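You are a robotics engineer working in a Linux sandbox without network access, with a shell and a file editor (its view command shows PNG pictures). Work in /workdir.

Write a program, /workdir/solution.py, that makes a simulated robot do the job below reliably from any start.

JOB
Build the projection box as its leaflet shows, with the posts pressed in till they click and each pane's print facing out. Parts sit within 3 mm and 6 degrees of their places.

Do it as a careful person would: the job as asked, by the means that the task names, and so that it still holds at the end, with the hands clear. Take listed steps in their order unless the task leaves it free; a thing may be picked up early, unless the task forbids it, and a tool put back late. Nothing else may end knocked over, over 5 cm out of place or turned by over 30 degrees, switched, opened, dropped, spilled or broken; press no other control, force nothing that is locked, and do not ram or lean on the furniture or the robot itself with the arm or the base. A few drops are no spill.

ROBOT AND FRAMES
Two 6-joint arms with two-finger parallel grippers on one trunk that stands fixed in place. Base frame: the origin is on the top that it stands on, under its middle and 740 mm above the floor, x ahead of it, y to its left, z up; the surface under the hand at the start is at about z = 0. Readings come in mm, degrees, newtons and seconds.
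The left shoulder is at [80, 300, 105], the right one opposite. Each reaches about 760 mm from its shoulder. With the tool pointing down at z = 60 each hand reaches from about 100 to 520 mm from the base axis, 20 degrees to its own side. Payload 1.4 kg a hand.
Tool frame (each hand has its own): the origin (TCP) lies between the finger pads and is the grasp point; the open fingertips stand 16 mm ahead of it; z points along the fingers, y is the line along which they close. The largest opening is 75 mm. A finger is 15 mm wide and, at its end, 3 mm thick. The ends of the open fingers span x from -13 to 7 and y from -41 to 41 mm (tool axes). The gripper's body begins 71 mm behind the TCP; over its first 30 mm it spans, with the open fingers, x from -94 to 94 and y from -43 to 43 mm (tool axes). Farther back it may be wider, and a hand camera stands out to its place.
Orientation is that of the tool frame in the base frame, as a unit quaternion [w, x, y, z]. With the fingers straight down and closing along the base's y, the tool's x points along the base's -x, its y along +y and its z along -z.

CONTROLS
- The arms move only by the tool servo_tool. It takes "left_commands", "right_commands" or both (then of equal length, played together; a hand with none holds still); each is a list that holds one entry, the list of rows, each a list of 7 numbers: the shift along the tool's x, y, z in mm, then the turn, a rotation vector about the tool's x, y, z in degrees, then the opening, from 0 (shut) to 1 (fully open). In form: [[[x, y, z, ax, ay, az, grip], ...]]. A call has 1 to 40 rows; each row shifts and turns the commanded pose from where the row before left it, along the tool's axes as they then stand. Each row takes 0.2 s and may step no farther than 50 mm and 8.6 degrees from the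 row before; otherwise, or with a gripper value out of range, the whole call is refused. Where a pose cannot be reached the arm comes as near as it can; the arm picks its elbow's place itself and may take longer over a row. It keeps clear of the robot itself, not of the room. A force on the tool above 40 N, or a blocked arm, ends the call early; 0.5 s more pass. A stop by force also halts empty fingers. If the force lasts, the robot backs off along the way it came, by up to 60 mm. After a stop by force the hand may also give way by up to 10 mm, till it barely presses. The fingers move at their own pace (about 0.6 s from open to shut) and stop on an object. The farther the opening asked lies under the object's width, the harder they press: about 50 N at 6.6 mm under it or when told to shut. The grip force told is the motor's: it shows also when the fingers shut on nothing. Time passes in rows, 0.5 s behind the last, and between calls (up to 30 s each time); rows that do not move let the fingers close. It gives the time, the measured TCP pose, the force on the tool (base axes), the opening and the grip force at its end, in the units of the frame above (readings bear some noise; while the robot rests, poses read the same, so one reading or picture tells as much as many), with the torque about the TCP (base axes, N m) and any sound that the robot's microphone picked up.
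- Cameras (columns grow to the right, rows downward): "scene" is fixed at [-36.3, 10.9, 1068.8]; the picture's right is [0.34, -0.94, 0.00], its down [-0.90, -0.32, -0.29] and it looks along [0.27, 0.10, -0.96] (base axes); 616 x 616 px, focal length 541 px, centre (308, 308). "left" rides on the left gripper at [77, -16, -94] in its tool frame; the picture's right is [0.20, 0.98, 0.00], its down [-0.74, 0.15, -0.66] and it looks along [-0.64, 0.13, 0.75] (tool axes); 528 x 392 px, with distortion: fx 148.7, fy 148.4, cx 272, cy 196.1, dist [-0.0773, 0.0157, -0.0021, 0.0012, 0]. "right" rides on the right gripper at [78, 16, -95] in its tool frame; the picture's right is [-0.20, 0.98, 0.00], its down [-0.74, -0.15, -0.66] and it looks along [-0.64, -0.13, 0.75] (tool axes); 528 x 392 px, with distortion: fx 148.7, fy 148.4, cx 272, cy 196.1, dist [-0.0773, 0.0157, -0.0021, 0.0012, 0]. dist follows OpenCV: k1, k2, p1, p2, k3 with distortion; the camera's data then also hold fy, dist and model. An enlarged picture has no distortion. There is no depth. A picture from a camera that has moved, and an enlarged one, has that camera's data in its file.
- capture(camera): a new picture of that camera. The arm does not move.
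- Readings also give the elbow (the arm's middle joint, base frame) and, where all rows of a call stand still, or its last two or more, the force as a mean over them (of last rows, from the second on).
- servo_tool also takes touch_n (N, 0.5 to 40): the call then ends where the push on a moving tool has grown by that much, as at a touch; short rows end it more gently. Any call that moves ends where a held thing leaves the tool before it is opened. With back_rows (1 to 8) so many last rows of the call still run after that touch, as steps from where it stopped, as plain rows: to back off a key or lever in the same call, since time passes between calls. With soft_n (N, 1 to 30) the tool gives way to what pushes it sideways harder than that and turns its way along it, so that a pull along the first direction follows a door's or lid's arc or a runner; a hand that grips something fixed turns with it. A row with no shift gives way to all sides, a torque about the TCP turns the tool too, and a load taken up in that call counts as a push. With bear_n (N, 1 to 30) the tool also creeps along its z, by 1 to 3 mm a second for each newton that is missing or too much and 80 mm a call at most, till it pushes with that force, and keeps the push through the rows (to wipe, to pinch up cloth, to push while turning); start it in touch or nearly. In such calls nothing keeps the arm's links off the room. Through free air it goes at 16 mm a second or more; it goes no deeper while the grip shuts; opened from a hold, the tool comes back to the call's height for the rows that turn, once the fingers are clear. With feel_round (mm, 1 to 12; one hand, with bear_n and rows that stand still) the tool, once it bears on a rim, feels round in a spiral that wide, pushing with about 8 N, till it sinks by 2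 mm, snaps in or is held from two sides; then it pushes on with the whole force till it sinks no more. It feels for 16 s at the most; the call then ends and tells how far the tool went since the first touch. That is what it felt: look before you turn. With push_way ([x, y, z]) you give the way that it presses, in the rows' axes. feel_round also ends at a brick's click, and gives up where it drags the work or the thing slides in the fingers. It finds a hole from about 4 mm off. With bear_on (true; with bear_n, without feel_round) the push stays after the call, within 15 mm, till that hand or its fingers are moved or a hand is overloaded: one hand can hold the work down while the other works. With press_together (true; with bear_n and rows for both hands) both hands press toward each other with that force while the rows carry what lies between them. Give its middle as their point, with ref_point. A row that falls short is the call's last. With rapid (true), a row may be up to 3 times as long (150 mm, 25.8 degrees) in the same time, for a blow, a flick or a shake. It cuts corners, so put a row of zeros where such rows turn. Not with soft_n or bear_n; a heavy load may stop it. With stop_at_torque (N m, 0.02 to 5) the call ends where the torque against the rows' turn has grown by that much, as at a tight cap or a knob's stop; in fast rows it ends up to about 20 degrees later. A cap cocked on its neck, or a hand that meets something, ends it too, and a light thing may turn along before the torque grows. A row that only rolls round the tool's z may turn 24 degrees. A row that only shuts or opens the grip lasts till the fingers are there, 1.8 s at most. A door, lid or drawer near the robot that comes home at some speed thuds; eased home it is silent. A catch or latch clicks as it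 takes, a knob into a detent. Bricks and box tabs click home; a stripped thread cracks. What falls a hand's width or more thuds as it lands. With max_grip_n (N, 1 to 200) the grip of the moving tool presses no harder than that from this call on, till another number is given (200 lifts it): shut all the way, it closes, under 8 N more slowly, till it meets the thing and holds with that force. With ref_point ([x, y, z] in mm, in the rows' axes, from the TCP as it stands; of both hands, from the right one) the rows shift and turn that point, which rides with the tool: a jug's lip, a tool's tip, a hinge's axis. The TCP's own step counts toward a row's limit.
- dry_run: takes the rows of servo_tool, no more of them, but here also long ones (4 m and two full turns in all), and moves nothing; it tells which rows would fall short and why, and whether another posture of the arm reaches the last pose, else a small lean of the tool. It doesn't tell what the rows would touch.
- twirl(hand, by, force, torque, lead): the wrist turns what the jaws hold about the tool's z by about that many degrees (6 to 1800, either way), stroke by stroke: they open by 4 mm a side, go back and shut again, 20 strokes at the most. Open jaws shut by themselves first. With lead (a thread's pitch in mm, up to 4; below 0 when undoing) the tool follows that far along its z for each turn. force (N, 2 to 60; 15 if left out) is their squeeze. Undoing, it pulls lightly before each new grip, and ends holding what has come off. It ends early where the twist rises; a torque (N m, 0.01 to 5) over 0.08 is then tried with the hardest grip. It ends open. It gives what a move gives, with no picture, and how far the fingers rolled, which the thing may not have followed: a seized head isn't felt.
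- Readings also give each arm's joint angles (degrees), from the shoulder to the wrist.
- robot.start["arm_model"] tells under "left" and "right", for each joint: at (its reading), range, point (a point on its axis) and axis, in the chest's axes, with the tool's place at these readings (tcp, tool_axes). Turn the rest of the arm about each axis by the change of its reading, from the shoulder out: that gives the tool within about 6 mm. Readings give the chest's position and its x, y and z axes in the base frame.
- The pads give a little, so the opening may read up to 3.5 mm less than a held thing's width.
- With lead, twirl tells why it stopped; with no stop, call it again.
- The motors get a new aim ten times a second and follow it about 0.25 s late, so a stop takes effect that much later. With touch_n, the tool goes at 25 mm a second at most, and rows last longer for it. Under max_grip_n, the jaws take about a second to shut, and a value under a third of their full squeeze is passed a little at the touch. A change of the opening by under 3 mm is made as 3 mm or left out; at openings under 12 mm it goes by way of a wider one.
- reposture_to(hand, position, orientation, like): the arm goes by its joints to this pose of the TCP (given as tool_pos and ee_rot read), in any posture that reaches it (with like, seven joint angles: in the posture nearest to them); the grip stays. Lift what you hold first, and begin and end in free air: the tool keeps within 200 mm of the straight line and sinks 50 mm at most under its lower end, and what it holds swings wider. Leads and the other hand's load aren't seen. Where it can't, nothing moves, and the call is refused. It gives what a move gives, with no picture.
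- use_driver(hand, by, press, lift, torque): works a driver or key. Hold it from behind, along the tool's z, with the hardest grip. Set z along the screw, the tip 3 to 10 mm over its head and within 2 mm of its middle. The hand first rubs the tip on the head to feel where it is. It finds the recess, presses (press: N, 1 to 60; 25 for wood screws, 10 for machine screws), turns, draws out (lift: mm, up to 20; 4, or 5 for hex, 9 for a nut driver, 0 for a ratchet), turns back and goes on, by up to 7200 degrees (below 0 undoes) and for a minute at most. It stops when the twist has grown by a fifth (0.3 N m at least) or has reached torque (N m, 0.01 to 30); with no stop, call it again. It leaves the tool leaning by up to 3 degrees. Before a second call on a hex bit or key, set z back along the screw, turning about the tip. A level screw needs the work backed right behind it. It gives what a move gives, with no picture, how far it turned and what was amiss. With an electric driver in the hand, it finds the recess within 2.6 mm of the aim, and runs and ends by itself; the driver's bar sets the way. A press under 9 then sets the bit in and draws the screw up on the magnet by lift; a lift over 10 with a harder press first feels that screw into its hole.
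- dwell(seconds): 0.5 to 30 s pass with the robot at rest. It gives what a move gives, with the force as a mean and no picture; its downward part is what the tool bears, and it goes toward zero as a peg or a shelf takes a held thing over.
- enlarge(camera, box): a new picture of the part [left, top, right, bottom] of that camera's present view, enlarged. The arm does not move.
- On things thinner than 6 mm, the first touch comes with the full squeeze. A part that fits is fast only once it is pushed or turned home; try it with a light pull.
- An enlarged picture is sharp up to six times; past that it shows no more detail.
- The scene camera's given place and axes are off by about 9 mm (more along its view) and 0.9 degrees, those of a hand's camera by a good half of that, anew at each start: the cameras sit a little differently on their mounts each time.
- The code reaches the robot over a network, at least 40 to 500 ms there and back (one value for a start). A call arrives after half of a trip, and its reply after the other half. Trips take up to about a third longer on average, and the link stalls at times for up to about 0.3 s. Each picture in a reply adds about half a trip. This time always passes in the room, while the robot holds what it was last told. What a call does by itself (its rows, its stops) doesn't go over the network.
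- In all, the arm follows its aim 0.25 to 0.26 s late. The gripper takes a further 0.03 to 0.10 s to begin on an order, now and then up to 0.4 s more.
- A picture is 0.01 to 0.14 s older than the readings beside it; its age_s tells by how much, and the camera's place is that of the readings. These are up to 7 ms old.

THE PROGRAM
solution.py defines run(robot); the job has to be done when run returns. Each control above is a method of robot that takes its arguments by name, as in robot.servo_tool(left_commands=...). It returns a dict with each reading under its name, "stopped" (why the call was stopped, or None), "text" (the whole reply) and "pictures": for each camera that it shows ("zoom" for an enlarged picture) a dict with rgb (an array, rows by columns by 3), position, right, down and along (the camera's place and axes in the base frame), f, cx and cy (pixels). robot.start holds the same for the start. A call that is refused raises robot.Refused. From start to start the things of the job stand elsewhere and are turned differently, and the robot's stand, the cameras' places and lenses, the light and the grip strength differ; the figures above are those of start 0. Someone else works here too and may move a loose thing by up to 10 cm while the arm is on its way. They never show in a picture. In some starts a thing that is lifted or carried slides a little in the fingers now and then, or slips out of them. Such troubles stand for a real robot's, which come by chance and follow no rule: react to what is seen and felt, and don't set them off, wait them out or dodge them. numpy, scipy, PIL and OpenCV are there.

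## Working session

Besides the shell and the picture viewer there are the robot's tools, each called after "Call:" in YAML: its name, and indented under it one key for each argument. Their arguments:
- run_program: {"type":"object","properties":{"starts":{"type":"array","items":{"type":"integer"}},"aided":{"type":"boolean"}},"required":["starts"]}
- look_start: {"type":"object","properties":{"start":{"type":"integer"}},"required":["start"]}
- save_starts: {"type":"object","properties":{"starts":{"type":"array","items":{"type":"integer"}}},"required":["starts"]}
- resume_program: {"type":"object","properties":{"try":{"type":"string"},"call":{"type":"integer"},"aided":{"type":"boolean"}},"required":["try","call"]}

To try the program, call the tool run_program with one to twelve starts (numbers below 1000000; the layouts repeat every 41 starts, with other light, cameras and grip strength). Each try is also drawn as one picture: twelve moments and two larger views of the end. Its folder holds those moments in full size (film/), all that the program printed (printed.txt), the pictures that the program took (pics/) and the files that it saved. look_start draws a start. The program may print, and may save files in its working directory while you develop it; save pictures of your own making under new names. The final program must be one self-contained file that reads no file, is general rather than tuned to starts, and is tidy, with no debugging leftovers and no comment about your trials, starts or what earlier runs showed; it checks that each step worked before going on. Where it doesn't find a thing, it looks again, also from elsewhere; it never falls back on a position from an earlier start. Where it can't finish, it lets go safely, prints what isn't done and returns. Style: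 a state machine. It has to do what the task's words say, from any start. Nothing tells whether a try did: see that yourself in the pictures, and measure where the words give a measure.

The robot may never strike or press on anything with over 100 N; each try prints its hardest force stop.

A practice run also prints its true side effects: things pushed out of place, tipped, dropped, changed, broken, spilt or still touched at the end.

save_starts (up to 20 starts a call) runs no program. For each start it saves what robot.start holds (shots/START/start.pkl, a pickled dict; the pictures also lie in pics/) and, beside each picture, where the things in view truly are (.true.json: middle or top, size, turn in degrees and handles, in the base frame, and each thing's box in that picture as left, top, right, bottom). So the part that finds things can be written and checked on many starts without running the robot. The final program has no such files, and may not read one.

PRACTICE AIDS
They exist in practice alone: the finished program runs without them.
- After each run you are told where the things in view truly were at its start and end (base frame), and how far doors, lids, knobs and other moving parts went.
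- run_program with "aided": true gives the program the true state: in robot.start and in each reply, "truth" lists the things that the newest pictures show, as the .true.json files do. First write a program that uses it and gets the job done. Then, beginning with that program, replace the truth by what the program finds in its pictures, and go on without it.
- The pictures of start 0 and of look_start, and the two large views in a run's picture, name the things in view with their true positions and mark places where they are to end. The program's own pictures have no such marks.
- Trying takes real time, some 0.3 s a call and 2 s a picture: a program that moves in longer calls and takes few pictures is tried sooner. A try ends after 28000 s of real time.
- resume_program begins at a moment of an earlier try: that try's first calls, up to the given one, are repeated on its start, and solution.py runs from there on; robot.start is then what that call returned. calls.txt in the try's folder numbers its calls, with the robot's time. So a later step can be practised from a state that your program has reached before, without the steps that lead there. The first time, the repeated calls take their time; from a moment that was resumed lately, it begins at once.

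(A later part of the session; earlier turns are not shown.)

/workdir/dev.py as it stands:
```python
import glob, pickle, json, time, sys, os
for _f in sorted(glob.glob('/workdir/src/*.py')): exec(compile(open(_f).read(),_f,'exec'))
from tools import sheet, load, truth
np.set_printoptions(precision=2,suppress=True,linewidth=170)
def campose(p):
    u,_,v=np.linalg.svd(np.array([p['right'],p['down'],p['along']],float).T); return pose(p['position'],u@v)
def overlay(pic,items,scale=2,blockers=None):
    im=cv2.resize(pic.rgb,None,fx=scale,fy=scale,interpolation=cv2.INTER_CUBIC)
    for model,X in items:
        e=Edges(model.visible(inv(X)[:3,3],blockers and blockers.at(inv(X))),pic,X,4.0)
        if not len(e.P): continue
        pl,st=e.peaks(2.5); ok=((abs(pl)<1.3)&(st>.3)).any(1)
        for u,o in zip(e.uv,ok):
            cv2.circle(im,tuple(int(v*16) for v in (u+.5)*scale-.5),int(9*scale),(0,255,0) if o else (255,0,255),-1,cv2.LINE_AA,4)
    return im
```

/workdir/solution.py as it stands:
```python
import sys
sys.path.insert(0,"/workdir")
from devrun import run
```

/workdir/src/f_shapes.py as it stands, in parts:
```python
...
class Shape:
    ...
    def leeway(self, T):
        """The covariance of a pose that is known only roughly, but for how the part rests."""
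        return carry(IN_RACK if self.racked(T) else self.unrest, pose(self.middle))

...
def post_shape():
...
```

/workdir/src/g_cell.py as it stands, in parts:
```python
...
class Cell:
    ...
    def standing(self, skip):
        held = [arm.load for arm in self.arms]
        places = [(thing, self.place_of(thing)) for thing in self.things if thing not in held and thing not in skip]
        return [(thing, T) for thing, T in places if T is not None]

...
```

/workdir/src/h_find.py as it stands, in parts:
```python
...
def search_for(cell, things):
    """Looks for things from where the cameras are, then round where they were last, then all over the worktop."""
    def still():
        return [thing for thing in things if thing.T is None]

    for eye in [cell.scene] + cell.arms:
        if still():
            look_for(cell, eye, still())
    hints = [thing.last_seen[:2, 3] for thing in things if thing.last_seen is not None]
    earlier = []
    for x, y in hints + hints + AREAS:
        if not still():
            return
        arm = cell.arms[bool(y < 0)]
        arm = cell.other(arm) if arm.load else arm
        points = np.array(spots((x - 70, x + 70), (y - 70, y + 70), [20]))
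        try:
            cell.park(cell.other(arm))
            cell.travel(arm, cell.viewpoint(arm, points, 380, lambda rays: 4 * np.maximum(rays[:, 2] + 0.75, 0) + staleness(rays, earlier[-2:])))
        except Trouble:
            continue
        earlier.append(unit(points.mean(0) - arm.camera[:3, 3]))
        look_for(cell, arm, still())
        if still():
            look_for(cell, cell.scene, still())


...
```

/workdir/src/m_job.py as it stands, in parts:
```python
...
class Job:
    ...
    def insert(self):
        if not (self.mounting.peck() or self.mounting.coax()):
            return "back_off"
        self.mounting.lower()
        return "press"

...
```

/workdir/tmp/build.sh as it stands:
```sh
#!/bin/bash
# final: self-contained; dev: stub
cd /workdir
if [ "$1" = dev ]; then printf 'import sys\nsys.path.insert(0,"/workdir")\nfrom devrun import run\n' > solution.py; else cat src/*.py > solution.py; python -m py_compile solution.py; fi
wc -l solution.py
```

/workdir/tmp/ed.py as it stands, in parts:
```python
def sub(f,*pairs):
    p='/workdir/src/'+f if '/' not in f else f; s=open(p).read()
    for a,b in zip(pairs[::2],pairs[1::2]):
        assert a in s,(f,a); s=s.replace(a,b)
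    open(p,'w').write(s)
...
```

```bash
cd /workdir && cat src/m_job.py src/j_mount.py
```

```text
# ----------------------------------------------------------------------------- the job

def leaflet_steps():
    """The seats in the leaflet's order; those of one step may be filled in any order."""
    ends = [(-59, 0, 0), (59, 0, 0)]
    return [[Seat("block", flat(0, 0, BASE_TOP, 0), 12, [(20, -12, 0), (20, 12, 0)])],
            [Seat("boss", flat(-16, 0, BASE_TOP + 22, 0), 18, [(0, 0, -18)])],
            [Seat("post", flat(POST_PLACE * x, POST_PLACE * y, BASE_TOP, 0), 12, [(0, 0, -12)], (10, 17, 24, 31), True) for x, y in CORNERS],
            [Seat("blue pane", flat(0, -POST_PLACE, BASE_TOP, 0), POST_HEIGHT, ends),
             Seat("green pane", flat(POST_PLACE, 0, BASE_TOP, 90), POST_HEIGHT, ends)],
            [Seat("top", flat(0, 0, BASE_TOP + POST_HEIGHT, 0), 12, [(POST_PLACE * x, POST_PLACE * y, 0) for x, y in CORNERS])]]


class Job:
    """The state machine. Each state is a method that returns the next state's name."""

    SETBACKS, VISITS = 10, 150

    def __init__(self, robot):
        self.cell, self.steps = Cell(robot), leaflet_steps()
        self.seat = self.plan = self.mounting = self.trouble = self.attempt = None
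        self.calibrated, self.setbacks, self.visits = False, 0, 0

    def step(self, state):
        """Runs a state. Trouble leads to recovery, and too much of it with one part to giving up."""
        self.visits += 1
        try:
            following = getattr(self, state)()
        except Exception as trouble:
            print("Setback in the state '%s': %s" % (state, trouble))
            self.trouble, following = trouble, "recover"
            self.setbacks += 1
        if state in ("give_up", "finish"):
            return {"give_up": "finish", "finish": None}[state]
        return following if self.setbacks <= self.SETBACKS and self.visits <= self.VISITS else "give_up"

    @property
    def holder(self):
        return next((arm for arm in self.cell.arms if arm.load), None)

    def open_seats(self):
        return [[seat for seat in step if seat.thing is None] for step in self.steps]

    def parts_for(self, seat):
        return [thing for thing in self.cell.things if thing.name == seat.name and thing.seat is None]

    def hardness(self, seat, filled):
        """The cost of getting at a seat once some other seats are filled."""
        planner = Planner(self.cell, self.parts_for(seat)[0], 1.0)
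        for other in set(filled) - {seat}:
            planner.boxes += self.parts_for(other)[0].shape.solid.at(self.cell.calibration.base() @ other.T)
        return min(planner.seat_costs(arm, seat, planner.shape.grasps)[0].min() for arm in self.cell.arms)

    def make_plan(self, things):
        for daring in (0.0, 1.0, 2.0):
            plan = None
            for thing in things:
                plan = Planner(self.cell, thing, daring).plan(self.seat, plan.cost if plan else np.inf) or plan
            if plan:
                return plan
        raise Trouble("no way to bring the " + self.seat.name + " to its place")

    # ------------------------------------------------------------------------- getting to know the place

    def start(self):
        look_for(self.cell, self.cell.scene, self.cell.missing(), CERTAIN)
        for arm in self.cell.arms:
            arm.glide(moved(arm.tool, (0, 0, 80), (0, -30, 0)), 20)
            arm.swing(PARK[arm.side])
        look_for(self.cell, self.cell.scene, self.cell.missing())
        return "search"

    def search(self):
        cell = self.cell
        wanted = [thing for thing in cell.missing() if self.calibrated or thing is cell.base]
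        search_for(cell, wanted)
        for thing in wanted:
            if thing.T is None and thing is not cell.leaflet:
                raise Trouble("the " + thing.name + " cannot be found")
        return "calibrate" if not self.calibrated else "carry" if self.holder else "choose"

    def calibrate(self):
        cell = self.cell
        for arm in cell.arms:
            sightings = calibrate(cell, arm)
            cell.park(arm)
            if sightings < 4:
                raise Lost(cell.base)
        if not tie_scene(cell):
            cell.lose(cell.base)
            cell.calibration.forget()
            raise Lost(cell.base)
        self.calibrated = True
        return "search"

    # ------------------------------------------------------------------------- bringing a part

    def choose(self):
        """Of the seats that are next, those that are easy to get at with the others filled are left for later."""
        seats = next(filter(None, self.open_seats()), None)
        if seats is None:
            return "finish"
        while len(seats) > 1:
            seats.remove(min(seats, key=lambda seat: self.hardness(seat, seats)))
        self.seat = seats[0]
        try:
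            self.plan = self.make_plan(self.parts_for(self.seat))
        except Trouble:
            return "survey"
        return "locate"

    def survey(self):
        """A part that seems hard to get at may have been misjudged from afar."""
        cell, things = self.cell, self.parts_for(self.seat)
        thing = things[self.setbacks % len(things)]
        arm = cell.arms[bool(thing.T[1, 3] < 0)]
        cell.park(cell.other(arm))
        locate(cell, arm, thing)
        self.plan = self.make_plan(things)
        return "locate"

    def locate(self):
        """Measures the part from a posture like the one that will take it."""
        cell, thing, (arm, k) = self.cell, self.plan.thing, self.plan.holds[0]
        cell.park(cell.other(arm))
        self.attempt = thing, arm, k
        locate(cell, arm, thing, stand_off(arm, thing.shape, thing.T, k))
        self.plan = self.make_plan([thing])
        return "pick"

    def pick(self):
        cell, thing, (arm, k) = self.cell, self.plan.thing, self.plan.holds[0]
        cell.park(cell.other(arm))
        self.attempt = thing, arm, k
        if abs(approach(cell, arm, thing, k, self.plan.spare)).max() > 14:
            self.plan = self.make_plan([thing])
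            return "pick"
        grip(arm, thing, k)
        return "carry" if lift(cell, arm) else "locate"

    def carry(self):
        try:
            self.plan = self.make_plan([self.plan.thing])
        except Trouble:
            put_down(self.cell, self.holder)
            raise
        return "pass_on" if self.plan.meetings else "present"

    def pass_on(self):
        self.attempt = self.plan.thing, *self.plan.holds[1]
        hand_over(self.cell, self.holder, self.plan.holds[1][1], self.plan.meetings[0])
        return "carry"

    # ------------------------------------------------------------------------- mounting it

    def present(self):
        self.attempt = self.plan.thing, *self.plan.holds[0]
        self.mounting = Mounting(self.cell, self.holder, self.seat, self.plan.turn)
        if not self.mounting.arrive():
            return "carry"
        self.mounting.call_helper()
        self.mounting.hover()
        return "align"

    def align(self):
        mounting = self.mounting
        for n in range(6):
            mounting.gauge(2.0 if mounting.misses and not n else 1.0)
            confirmed = mounting.lined_up(1.5) and (n > 0 or mounting.misses > 0)
            if not mounting.align(0.5 if confirmed else 0.8):
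                mounting.hover()
            elif confirmed:
                return "insert"
        raise Trouble("the " + mounting.thing.name + " cannot be lined up")

    def insert(self):
        if not (self.mounting.peck() or self.mounting.coax()):
            return "back_off"
        self.mounting.lower()
        return "press"

    def press(self):
        return "release" if self.mounting.press() else "back_off"

    def back_off(self):
        self.mounting.back_off()
        if self.mounting.misses > 4 or self.mounting.jams > 1:
            raise Trouble("the " + self.mounting.thing.name + " does not go in")
        if self.mounting.misses == 2:
            self.mounting.call_helper()
        return "align"

    def release(self):
        mounting = self.mounting
        let_go(mounting.arm, mounting.thing.shape.rises[mounting.arm.grasp] * EZ)
        if not (mounting.seat.clicks or mounting.inspect() or mounting.inspect()):
            raise Trouble("the " + mounting.thing.name + " does not sit in its place")
        mounting.thing.seat, mounting.seat.thing = mounting.seat.T @ mounting.turn, mounting.thing
        self.attempt, self.setbacks, self.visits = None, 0, 0
        return "choose"

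    # ------------------------------------------------------------------------- trouble and the end

    def check_hands(self):
        """Finds out what the hands still hold, and takes them out of tight places."""
        cell = self.cell
        reply = cell.robot.dwell(seconds=1.5)
        for arm in cell.arms:
            arm.read(reply)
            if arm.load and arm.width < SHUT:
                cell.lose(arm.load)
            elif not arm.load and arm.opening == 0:
                arm.fingers(min(arm.width + RELEASE, OPENING))
        for arm in sorted(cell.arms, key=lambda a: a.load is not None):
            with contextlib.suppress(Trouble):
                withdraw(cell, arm)

    def recover(self):
        cell, trouble = self.cell, self.trouble
        if self.attempt:
            self.attempt[0].shun(*self.attempt[1:])
            self.attempt = None
        self.check_hands()
        if self.holder:
            cell.in_hand(self.holder)
        if isinstance(trouble, Lost) and not any(arm.load is trouble.thing for arm in cell.arms):
            cell.lose(trouble.thing)
        return "search"

    def give_up(self):
        self.check_hands()
        if self.holder:
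            put_down(self.cell, self.holder)

    def finish(self):
        undone = [seat.name for step in self.open_seats() for seat in step]
        print("Not mounted: " + ", ".join(undone) + "." if undone else "The projection box is built.")
        for arm in self.cell.arms:
            self.cell.park(arm)


def run(robot):
    job, state = Job(robot), "start"
    while state:
        state = job.step(state)


# ----------------------------------------------------------------------------- putting a part into its seat

HOVER, PECK = 6.0, 5.0
NUDGE_DOUBT = np.array([0.2, 0.25, 0.3, 0.14, 0.11, 0.13])


class Mounting:
    """One arm brings its part into a seat, guided by its own camera and by the other arm's."""

    def __init__(self, cell, arm, seat, turn):
        self.cell, self.arm, self.seat, self.turn, self.thing = cell, arm, seat, turn, arm.load
        self.helper, self.views, self.blind = None, [], False
        self.misses, self.jams, self.aside = 0, 0, np.zeros(3)
        # How the part sits in the hand, with the errors of the arm's model at this place taken into it.
        self.hold = arm.hold

    def place(self, q=None):
        """The part's pose in the base's frame, now or in other postures."""
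        calibration, arm = self.cell.calibration, self.arm
        return inv(calibration.base()) @ calibration.tool(arm.side, arm.q if q is None else q, arm.push) @ self.hold

    def goal(self, height):
        """The tool's pose with the part at this height over its seat."""
        return self.cell.calibration.base() @ raised(self.seat.T, height) @ self.turn @ inv(self.hold)

    def gaps(self, Z):
        """How far the points that go in first are from their final places."""
        return apply(Z @ inv(self.turn), self.seat.entries) - apply(self.seat.T, self.seat.entries)

    @property
    def heights(self):
        return self.gaps(self.place())[:, 2]

    def arrive(self):
        """Brings the part over its seat; tells whether it still sits in the fingers as it did."""
        cell, arm, before = self.cell, self.arm, self.arm.hold
        q = arm.readings(np.array([self.goal(self.seat.depth + RISE + more) for more in (24, 12, 0)]))
        cell.travel(arm, np.r_[q[(room(q) > 3) & (cell.space(arm, alone=True).clearance(q) > 8)], q[-1:]][0])
        pictures = cell.pictures_of(arm, self.thing, self.place(), self.seat, False)
        cell.in_hand(arm, pictures)
        self.hold = arm.hold
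        try:
            self.hold = inv(arm.tool) @ self.find_base(arm, pictures) @ arm.tool @ arm.hold
        except Lost:
            self.blind = True
        return abs(twist(arm.hold @ inv(before))).max() < 5

    def find_base(self, arm, pictures):
        """Teaches the arm's model where the base shows; gives the error that is left of that model."""
        calibration, base = self.cell.calibration, self.cell.base_in(arm, pictures, 2.0)
        shift = twist(inv(calibration.base()) @ arm.camera @ base.X)
        if norm(shift[:2]) > 12 or abs(shift[5]) > 3:
            calibration.new_place(arm.camera @ base.X)
        calibration.learn(arm.side, arm.q, arm.push, base)
        return calibration.base() @ inv(arm.camera @ base.X)

    def call_helper(self):
        """The other arm looks on from the side, each time from another place; if it finds none, it keeps out of the way."""
        cell, seat, helper = self.cell, self.seat, self.cell.other(self.arm)
        B = cell.calibration.base()
        entries = apply(B @ raised(seat.T, seat.depth), seat.entries)
        points = np.r_[entries + 3 * EZ, entries + 3 * EZ, apply(B @ raised(seat.T, seat.depth + HOVER), self.thing.shape.corners[::2])]
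        own = unit((entries.mean(0) - self.arm.camera[:3, 3]) * (1, 1, 0))
        face = (B @ seat.T)[:3, :3] @ self.thing.shape.face

        def dislike(rays):
            slope = np.arcsin(-rays[:, 2]) / DEG
            return 1.5 * (unit(rays * (1, 1, 0)) @ own) ** 2 + np.maximum(abs(slope - 33) - 10, 0) / 12 \
                + 6 * np.maximum(0.45 * norm(face) - abs(rays @ face), 0) + staleness(rays, self.views)

        postures = [self.arm.readings(self.goal(h)) for h in (0, seat.depth / 2)]
        postures += [pressing(self.arm.side, postures[0], self.tip(), force) for force in seat.forces[1::2]]
        swept = np.nan_to_num(np.concatenate([cell.spheres(self.arm, q) for q in postures]))
        for _ in range(2):
            try:
                view = cell.viewpoint(helper, points, 200, dislike, [self.thing], swept)
            except Trouble:
                break
            self.views.append(unit(points.mean(0) - (cell.calibration.tool(helper.side, view) @ helper.mount)[:3, 3]))
            if cell.go(helper, view, None, EFFORTS):
                self.helper = helper
                break
        if self.helper is None and (self.blind or not cell.go(helper, cell.nook(helper, swept), None, EFFORTS)):
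            raise Trouble("no place to look from")
        if self.blind:
            self.find_base(helper, cell.pictures_of(helper, self.thing, self.place(), seat, False))
            self.gauge(2.0)

    def measure(self, Z, cov):
        """The part's pose in the base's frame as the cameras see it; it is expected at Z."""
        results, eyes = [], [eye for eye in (self.arm, self.helper)[self.blind:] if eye]
        for eye in eyes:
            try:
                results.append(self.cell.over_base(eye, self.thing, Z, cov, self.seat))
            except Lost:
                if eye is eyes[-1] and not results:
                    raise
        return fuse(*results[0], *results[1])[0] if len(results) == 2 else results[0][0]

    def gauge(self, looseness=1.0):
        cov = carry(IN_HAND * looseness ** 2 + spread(1.2, 0.3), inv(self.hold))
        self.hold = inv(self.arm.tool) @ self.cell.calibration.base() @ self.measure(self.place(), cov)

    def hover(self):
        """Goes to the place over the seat from which the shoulder alone brings the part down on it."""
        arm, depth = self.arm, self.seat.depth
        height = HOVER + (10 if self.heights.mean() > depth + HOVER + 10 else 4)
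        q = arm.readings(self.goal(depth))
        q = q - np.eye(6)[1] * HOVER / sinking(arm.side, q, self.tip())[1]
        arm.glide(raised(self.cell.calibration.tool(arm.side, q), height - HOVER), 3)
        arm.anchor()

    def landing(self, q):
        """Where the entry points would come down if the shoulder alone turned, how the part would be turned, and its height now."""
        Z = self.place(np.stack([q, q + np.eye(6)[1]], -2))
        gaps = self.gaps(Z)
        fall = gaps[..., 1, :, :] - gaps[..., 0, :, :]
        height = gaps[..., 0, :, 2].mean(-1) - self.seat.depth
        way = (height + 0.6) / -fall[..., 2].mean(-1)
        down = gaps[..., 0, :, :] + way[..., None, None] * fall - self.aside
        turns = rotvec((Z @ inv(self.seat.T @ self.turn)).reshape(-1, 4, 4)[:, :3, :3]).reshape(Z.shape[:-2] + (3,))
        return down[..., :2], turns[..., 0, :] + way[..., None] * (turns[..., 1, :] - turns[..., 0, :]), height

    def errors(self, q):
        down, turn, height = self.landing(q)
        return np.column_stack([down.reshape(len(q), -1) / len(self.seat.entries) ** 0.5,
                                (0.25 if norm(turn[0]) < 1.8 else 0.6) * turn, 0.15 * (height - HOVER)])

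    def lined_up(self, tolerance):
        down, turn, height = self.landing(self.arm.q)
        return norm(down).max() < tolerance and norm(turn) < 1.6 + 1.5 * tolerance and 2 < height < HOVER + 4

    def align(self, tolerance):
        """Nudges the joints that serve best until the part would come down within the tolerance."""
        arm = self.arm
        for n in range(14):
            if self.lined_up(tolerance + 0.04 * max(n - 5, 0)):
                return True
            errors = self.errors(arm.q + np.r_[np.zeros((1, 6)), 0.1 * np.eye(6)])
            E, options = (errors[1:] - errors[0]).T / 0.1, []
            for used in itertools.product((0, 1), repeat=6):
                A = E * used
                change = -np.linalg.solve(A.T @ A + 0.08 * np.eye(6), A.T @ errors[0])
                doubt = NUDGE_DOUBT * used + 0.15 * abs(change)
                options.append((norm(errors[0] + E @ change) ** 2 + 0.5 * ((E * doubt) ** 2).sum() + 0.08 * change @ change, change))
            change = min(options[1:], key=lambda option: option[0])[1]
            arm.nudge(np.where(abs(change) > 0.01, change / max(abs(change).max() / 1.5, 1), 0))
        return self.lined_up(tolerance + 0.4)

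    def tip(self):
        return apply(self.hold @ inv(self.turn), self.seat.entries.mean(0))

    def entered(self):
        return self.heights.mean() < self.seat.depth - 2.8

    def swoop(self, height):
        """Takes the part to a height by the shoulder alone."""
        self.arm.lean((self.heights.mean() - height) / sinking(self.arm.side, self.arm.q, self.tip())[1])

    def peck(self):
        """Comes down on the seat; tells whether the part has found its way in."""
        self.swoop(self.seat.depth - PECK)
        return self.entered()

    def coax(self):
        self.arm.press(self.tip(), 3.0)
        return self.entered()

    def back_off(self):
        """Lifts the part off after a miss. Once misses repeat, the aim wanders round the measured place."""
        self.arm.relax()
        if self.entered():
            self.jams += 1
            self.hover()
        else:
            self.swoop(self.seat.depth + HOVER)
            self.arm.anchor()
        self.misses += 1
        self.aside = (self.misses > 1) * about(2, 137 * self.misses) @ EX

    def lower(self):
        self.arm.clicked = False
        self.arm.glide(self.goal(0.0), 4, relax=False)

    def press(self):
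        """Pushes the part home; tells whether it got there."""
        for force in self.seat.forces:
            try:
                self.arm.press(self.tip(), force)
            except Trouble:
                break
            if self.arm.clicked or (not self.seat.clicks and self.heights.mean() < 1.0):
                break
        self.arm.relax()
        return self.arm.clicked if self.seat.clicks else self.heights.mean() < 4.5

    def inspect(self):
        """Measures the part that has been let go; tells whether it sits in its seat."""
        goal = self.seat.T @ self.turn
        self.thing.cov = carry(spread(1.5, 1.5, 3, 2, 2, 2), pose(self.seat.entries.mean(0)))
        Z = self.measure(goal, self.thing.cov)
        self.thing.T, self.thing.lift = self.cell.calibration.base() @ Z, self.seat.depth + RISE
        error = twist(inv(goal @ pose(self.thing.shape.middle)) @ Z @ pose(self.thing.shape.middle))
        # Pins and grooves leave no play: a part that is not in them stands high, leans, or is far off.
        return error[2] < 3.2 and norm(error[:2]) < 6 and norm(error[3:6 - self.thing.shape.round]) < 5
```

```bash
cd /workdir && cat tmp/ed.py && cat > tmp/e1.py <<'EOF'
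from ed import *
sub("h_find", '''    hints = [thing.last_seen[:2, 3] for thing in things if thing.last_seen is not None]
    earlier = []
''', '''    hints = [thing.last_seen[:2, 3] for thing in still() if thing.last_seen is not None]
    twins = [T[:2, 3] for twin, T in cell.standing(()) if twin.seat is None and twin.name in {thing.name for thing in still()}]
    hints, earlier = hints + ([np.mean(twins, 0)] if twins else []), []
''')
sub("h_find", '''"""Looks for things from where the cameras are, then round where they were last, then all over the worktop."""''',
 '''"""Looks for things from where the cameras are, then round where they were last and among their twins, then all over the worktop."""''')
EOF
cd tmp && python e1.py; cd .. && cat src/*.py > /tmp/all.py && python -c "
import sys; sys.path.insert(0,'/tmp')
import all as a
s=a.post_shape(); print(s.leeway(s.rests[0][0]).diagonal())
" && python -m pyflakes /tmp/all.py 2>&1 | head; cat devrun.py; ls runs | tail -20; du -sh runs
```

```text
def sub(f,*pairs):
    p='/workdir/src/'+f if '/' not in f else f; s=open(p).read()
    for a,b in zip(pairs[::2],pairs[1::2]):
        assert a in s,(f,a); s=s.replace(a,b)
    open(p,'w').write(s)
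def cut(f,start,end,new):
    p='/workdir/src/'+f if '/' not in f else f; s=open(p).read(); a=s.index(start); b=s.index(end,a) if end else len(s)
    open(p,'w').write(s[:a]+new+s[b:])
[28.0461742 28.0461742  2.25       4.         4.        25.       ]
python3.13: No module named pyflakes
import dev, inspect, traceback, io, re
from dev import *
sys.path.insert(0,'/workdir/tmp')
CFG=json.load(open('/workdir/tmp/cfg.json'))
HERE=os.path.basename(os.getcwd())
NAMES={'base':'projection base','block':'orange step block','boss':'orange round boss','post':'grooved post','blue pane':'blue pane','green pane':'green pane','top':'yellow pane','leaflet':'projection box leaflet'}
LOGF=open('log.txt','w')
class Proxy:
    def __init__(s,robot,n): s.robot,s.n,s.start,s.Refused,s.last,s.truth=robot,n,robot.start,robot.Refused,robot.start,robot.start.get('truth',[])
    def __getattr__(s,name):
        f=getattr(s.robot,name)
        def call(**k):
            s.n+=1; r=f(**k); s.last=r if 't' in r else s.last
            if r.get('pictures') and r.get('truth'): s.truth=r['truth']; watch(s.truth)
            extra=[l for l in r['text'].split('\n') if not re.match(r'(t:|left_|right_|chest|truth|\w+ joints allow)',l)]
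            if name=='servo_tool' and extra: log('   text',extra)
            return r
        return call
R=None; SEEN=[]; JOB=[None]
def watch(th):
    held=[NAMES[a.load.name] for a in JOB[0].cell.arms if a.load] if JOB[0] else []
    for u in th:
        if u['name'] in held or u['name']=='grooved post' or 'yaw' not in u or 'tilt' not in u: continue
        c=[v for v in SEEN if v['name']==u['name'] and (u['name']!='parts board' or norm(np.subtract(u['centre'],v['centre']))<200)]
        if not c: SEEN.append(dict(u)); continue
        d=np.subtract(u['centre'],c[0]['centre']); y=wrap(u['yaw']-c[0]['yaw'])
        if norm(d)>2.5 or (abs(y)>1.5 and 'boss' not in u['name']): log('SHIFT',u['name'],d.round(),round(y),'tilt',u['tilt']); c[0].update(u)
def true_error(t,T):
    cell=JOB[0].cell; b=[v for v in SEEN if v['name']==NAMES['base']]
    if not b or not cell.calibration.places: return ''
    return versus(t,flat(*b[0]['centre'][:2],0,b[0]['yaw'])@inv(cell.calibration.base())@T,R.truth)
def log(*a):
    print('%3d %6.1f'%(R.n,R.last.get('t',0)),*a,file=LOGF,flush=True)
_fit=dev.fit; NF=[0]
def fit_logged(model,pictures,priors,cov,blockers=None,*a,**k):
    k.update(zip(('keep','tries'),a)); t0=time.time(); f=_fit(model,pictures,priors,cov,blockers,**k); fr=inspect.stack()[1]; loc=fr.frame.f_locals
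    if CFG.get('quiet') and fr.function in CFG['quiet']: return f
    NF[0]+=1; who=getattr(loc.get('arm') or loc.get('eye'),'name','?')[0]; what=getattr(loc.get('thing'),'name','') if fr.function!='base_in' else ''
    log('  fit%03d'%NF[0],fr.function,who,what,'share %.2f n %d'%(f.share,f.count),'moved',twist(inv(priors[0])@f.X).round(1),'d %d'%norm(f.X[:3,3]),'%.1fs'%(time.time()-t0))
    os.makedirs('fits',exist_ok=True)
    cv2.imwrite('fits/%03d.jpg'%NF[0],np.hstack([cv2.resize(overlay(p,[(model,f.X)],1.5,blockers),(792,588)) for p in pictures])[:,:,::-1])
    pickle.dump((model,[(p.f,p.centre,p.rgb) for p in pictures],priors,cov,blockers,k,f.X),open('fits/%03d.pkl'%NF[0],'wb')) if CFG.get('dump') else None
    return f
dev.fit=fit_logged
def wrap_after(cls,name,say):
    old=getattr(cls,name)
    def new(self,*a,**k):
        r=old(self,*a,**k); log('  '+name,*say(self,r,*a)); return r
    setattr(cls,name,new)
def mstate(m): return ('gaps',m.gaps(m.place()).mean(0).round(1),'rot',rotvec(m.place()[:3,:3]@(m.seat.T@m.turn)[:3,:3].T).round(1),'F',m.arm.force.round(0),'w',m.arm.width)
for n in ('arrive','gauge','hover','align','peck','coax','back_off','lower','press','inspect'):
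    if hasattr(Mounting,n): wrap_after(Mounting,n,lambda m,r,*a:(r if r is not None else '',)+mstate(m))
wrap_after(Mounting,'align',lambda m,r,*a:('   landing',m.landing(m.arm.q)[0].round(1).tolist()))
def zs(Z,seat): return (Z[:3,3]-seat.T[:3,3]).round(1), rotvec(Z[:3,:3]@seat.T[:3,:3].T).round(1)
wrap_after(Cell,'over_base',lambda c,r,arm,thing,Z,cov,seat,*a:(arm.name,)+((*zs(r[0],seat),'sig',np.sqrt(np.diag(r[1])).round(1)) if r else ('None',)))
wrap_after(Arm,'fingers',lambda a,r,o:(a.name,o,a.width,a.force.round(0)))
wrap_after(Arm,'press',lambda a,r,p,f:(a.name,f,apply(a.tool,p).round(1),a.force.round(0),a.clicked))
wrap_after(Planner,'plan',lambda P,p,*a:(P.thing.name,p and ([(x.name[0],int(k),int(np.arccos(-P.shape.grasps[k][2,2].clip(-1,1))/DEG)) for x,k in p.holds],round(float(p.cost),1))))
def alltruth(s):
    th=truth(s)
    for f in glob.glob(f'/workdir/shots/{s}/pics/*.true.json')+glob.glob(f'/workdir/shots/{s+41}/pics/*.true.json'): th+=[t for t in json.load(open(f))['things'] if not any(t['name']==u['name'] and norm(np.subtract(t['centre'],u['centre']))<10 for u in th)]
    return th
def from_truth(cell,th):
    th=list(th)
    for t in cell.things:
        c=[u for u in th if u['name']==NAMES[t.name]]
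        if not c: continue
        u=c[0]; th.remove(u); T=flat(*u['centre'],u['yaw'])
        if t.name=='boss' and u['tilt']>45: T=T@pose(R=about(1,u['tilt']))
        t.T=T@pose(-t.shape.middle); t.cov=carry(spread(4,4,3,*[1+u['tilt']*.7]*2,2),pose(t.shape.middle))
        if t.name=='leaflet': t.T=flat(u['centre'][0]-90,u['centre'][1],0,u['yaw']+90)
        t.first_seen=t.T
    cell.base.T[2,3]=0; cell.calibration.new_place(cell.base.T)
def versus(t,T,th):
    c=[u for u in th if u['name']==NAMES[t.name]]
    if not c: return '??'
    m=apply(T,t.shape.middle); u=min(c,key=lambda u:norm(m-u['centre'])); per={'post':90,'boss':1}.get(t.name,360)
    dy=wrap(yaw_of(T)-u['yaw']-(90 if t.name=='leaflet' else 0),per); dt=tilt_of(T)-u['tilt']; d=m-u['centre']
    return '(%d %d %d, %d %d)'%(*d,dy,dt)+('BAD' if norm(d[:2])>45 or abs(dy)>12 or abs(dt)>20 else '')
wrap_after(Cell,'sight',lambda c,r,arm,t,*a:('true error',true_error(t,t.T)))
_spot=dev.spot
def spot_logged(cell,eye,picture,thing):
    f=_spot(cell,eye,picture,thing)
    log(' spot',eye.name,thing.name,f and '%.2f %s'%(f.score,versus(thing,eye.camera@f.X,R.truth))); return f
dev.spot=spot_logged; TH=[[]]
_nudge=Arm.nudge
def nudge_logged(a,c):
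    q=a.q; _nudge(a,c); log('    nudge',c.round(2),(a.q-q).round(2))
Arm.nudge=nudge_logged
def dev_print(*a): log('PRINT',*a); print(R.n,*a)
dev.print=dev_print
class Pk(pickle.Pickler):
    def persistent_id(s,o): return 'robot' if isinstance(o,Proxy) else None
class Upk(pickle.Unpickler):
    def persistent_load(s,i): return R
def run(robot):
    global R
    res=CFG.get('resume'); R=Proxy(robot,int(res.split('/')[-1].split('_')[0]) if res else 0)
    start=int(HERE.split('start')[1]); TH[0]=alltruth(start%41)
    if res:
        job,state=Upk(open('/workdir/runs/'+res,'rb')).load()
        for a in job.cell.arms:
            if 'left_tool_pos' in robot.start: a.read(robot.start)
        exec(CFG.get('patch',''),globals(),dict(job=job,cell=job.cell)); state=CFG.get('state',state)
    else:
        job,state=Job(R),'start'
        if CFG.get('truth'): from_truth(job.cell,alltruth(start%41))
    if not res and 'patch' in CFG: exec(CFG['patch'],globals(),dict(job=job,cell=job.cell)); state=CFG.get('state',state)
    JOB[0]=job; os.makedirs('ck',exist_ok=True); counts={}; t0=time.time()
    while state:
        counts[state]=counts.get(state,0)+1
        tr,job.trouble=job.trouble,None; Pk(open('ck/%d_%s.pkl'%(R.n,state),'wb')).dump((job,state)); job.trouble=tr
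        log('STATE',state,'(real %d s)'%(time.time()-t0))
        if CFG.get('stop',{}).get(state)==counts[state]: break
        before=job.trouble
        try:
            state=job.step(state)
            if job.trouble is not before: log('TROUBLE',' < '.join('%s:%d'%(x.name,x.lineno) for x in traceback.extract_tb(job.trouble.__traceback__)[::-1]),type(job.trouble).__name__); job.trouble=job.trouble.with_traceback(None)
            if job.setbacks>=CFG.get('setbacks',99): break
        except Exception: log(traceback.format_exc()); print(traceback.format_exc()[-300:]); break
043_start33
043_start35
043_start4
043_start40
043_start9
044_start15
044_start5
044_start6
044_start8
045_start10
045_start15
045_start16
045_start19
045_start20
045_start21
045_start23
045_start4
045_start5
045_start6
045_start8
29G	runsTraceback (most recent call last):
  File "/workdir/tmp/e1.py", line 2, in <module>
    sub("h_find", '''    hints = [thing.last_seen[:2, 3] for thing in things if thing.last_seen is not None]
    ~~~^^^^^^^^^^^^^^^^^^^^^^^^^^^^^^^^^^^^^^^^^^^^^^^^^^^^^^^^^^^^^^^^^^^^^^^^^^^^^^^^^^^^^^^^^^^^^^^^^^^^^
        earlier = []
        ^^^^^^^^^^^^
    ...<2 lines>...
        hints, earlier = hints + ([np.mean(twins, 0)] if twins else []), []
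        ^^^^^^^^^^^^^^^^^^^^^^^^^^^^^^^^^^^^^^^^^^^^^^^^^^^^^^^^^^^^^^^^^^^
    ''')
    ^^^^
  File "/workdir/tmp/ed.py", line 2, in sub
    p='/workdir/src/'+f if '/' not in f else f; s=open(p).read()
                                                  ~~~~^^^
FileNotFoundError: [Errno 2] No such file or directory: '/workdir/src/h_find'
```

```bash
cd /workdir/tmp && sed -i 's/"h_find"/"h_find.py"/g' e1.py && python e1.py && cd .. && grep -n "twins" src/h_find.py && for d in runs/0[0-3]*; do rm -rf $d/fits $d/ck; done; du -sh runs; cp -r src src_bak_046; tmp/build.sh dev
```

```text
56:    twins = [apply(T, shape.middle) for twin, T in cell.standing([thing]) if twin.name == thing.name]
78:        if found.score > (best.score if best else LIKELY) and colours > 0.3 and all(norm(middle - twin) > 30 for twin in twins):
106:    """Looks for things from where the cameras are, then round where they were last and among their twins, then all over the worktop."""
114:    twins = [T[:2, 3] for twin, T in cell.standing(()) if twin.seat is None and twin.name in {thing.name for thing in still()}]
115:    hints, earlier = hints + ([np.mean(twins, 0)] if twins else []), []
29G	runs
3 solution.py
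```

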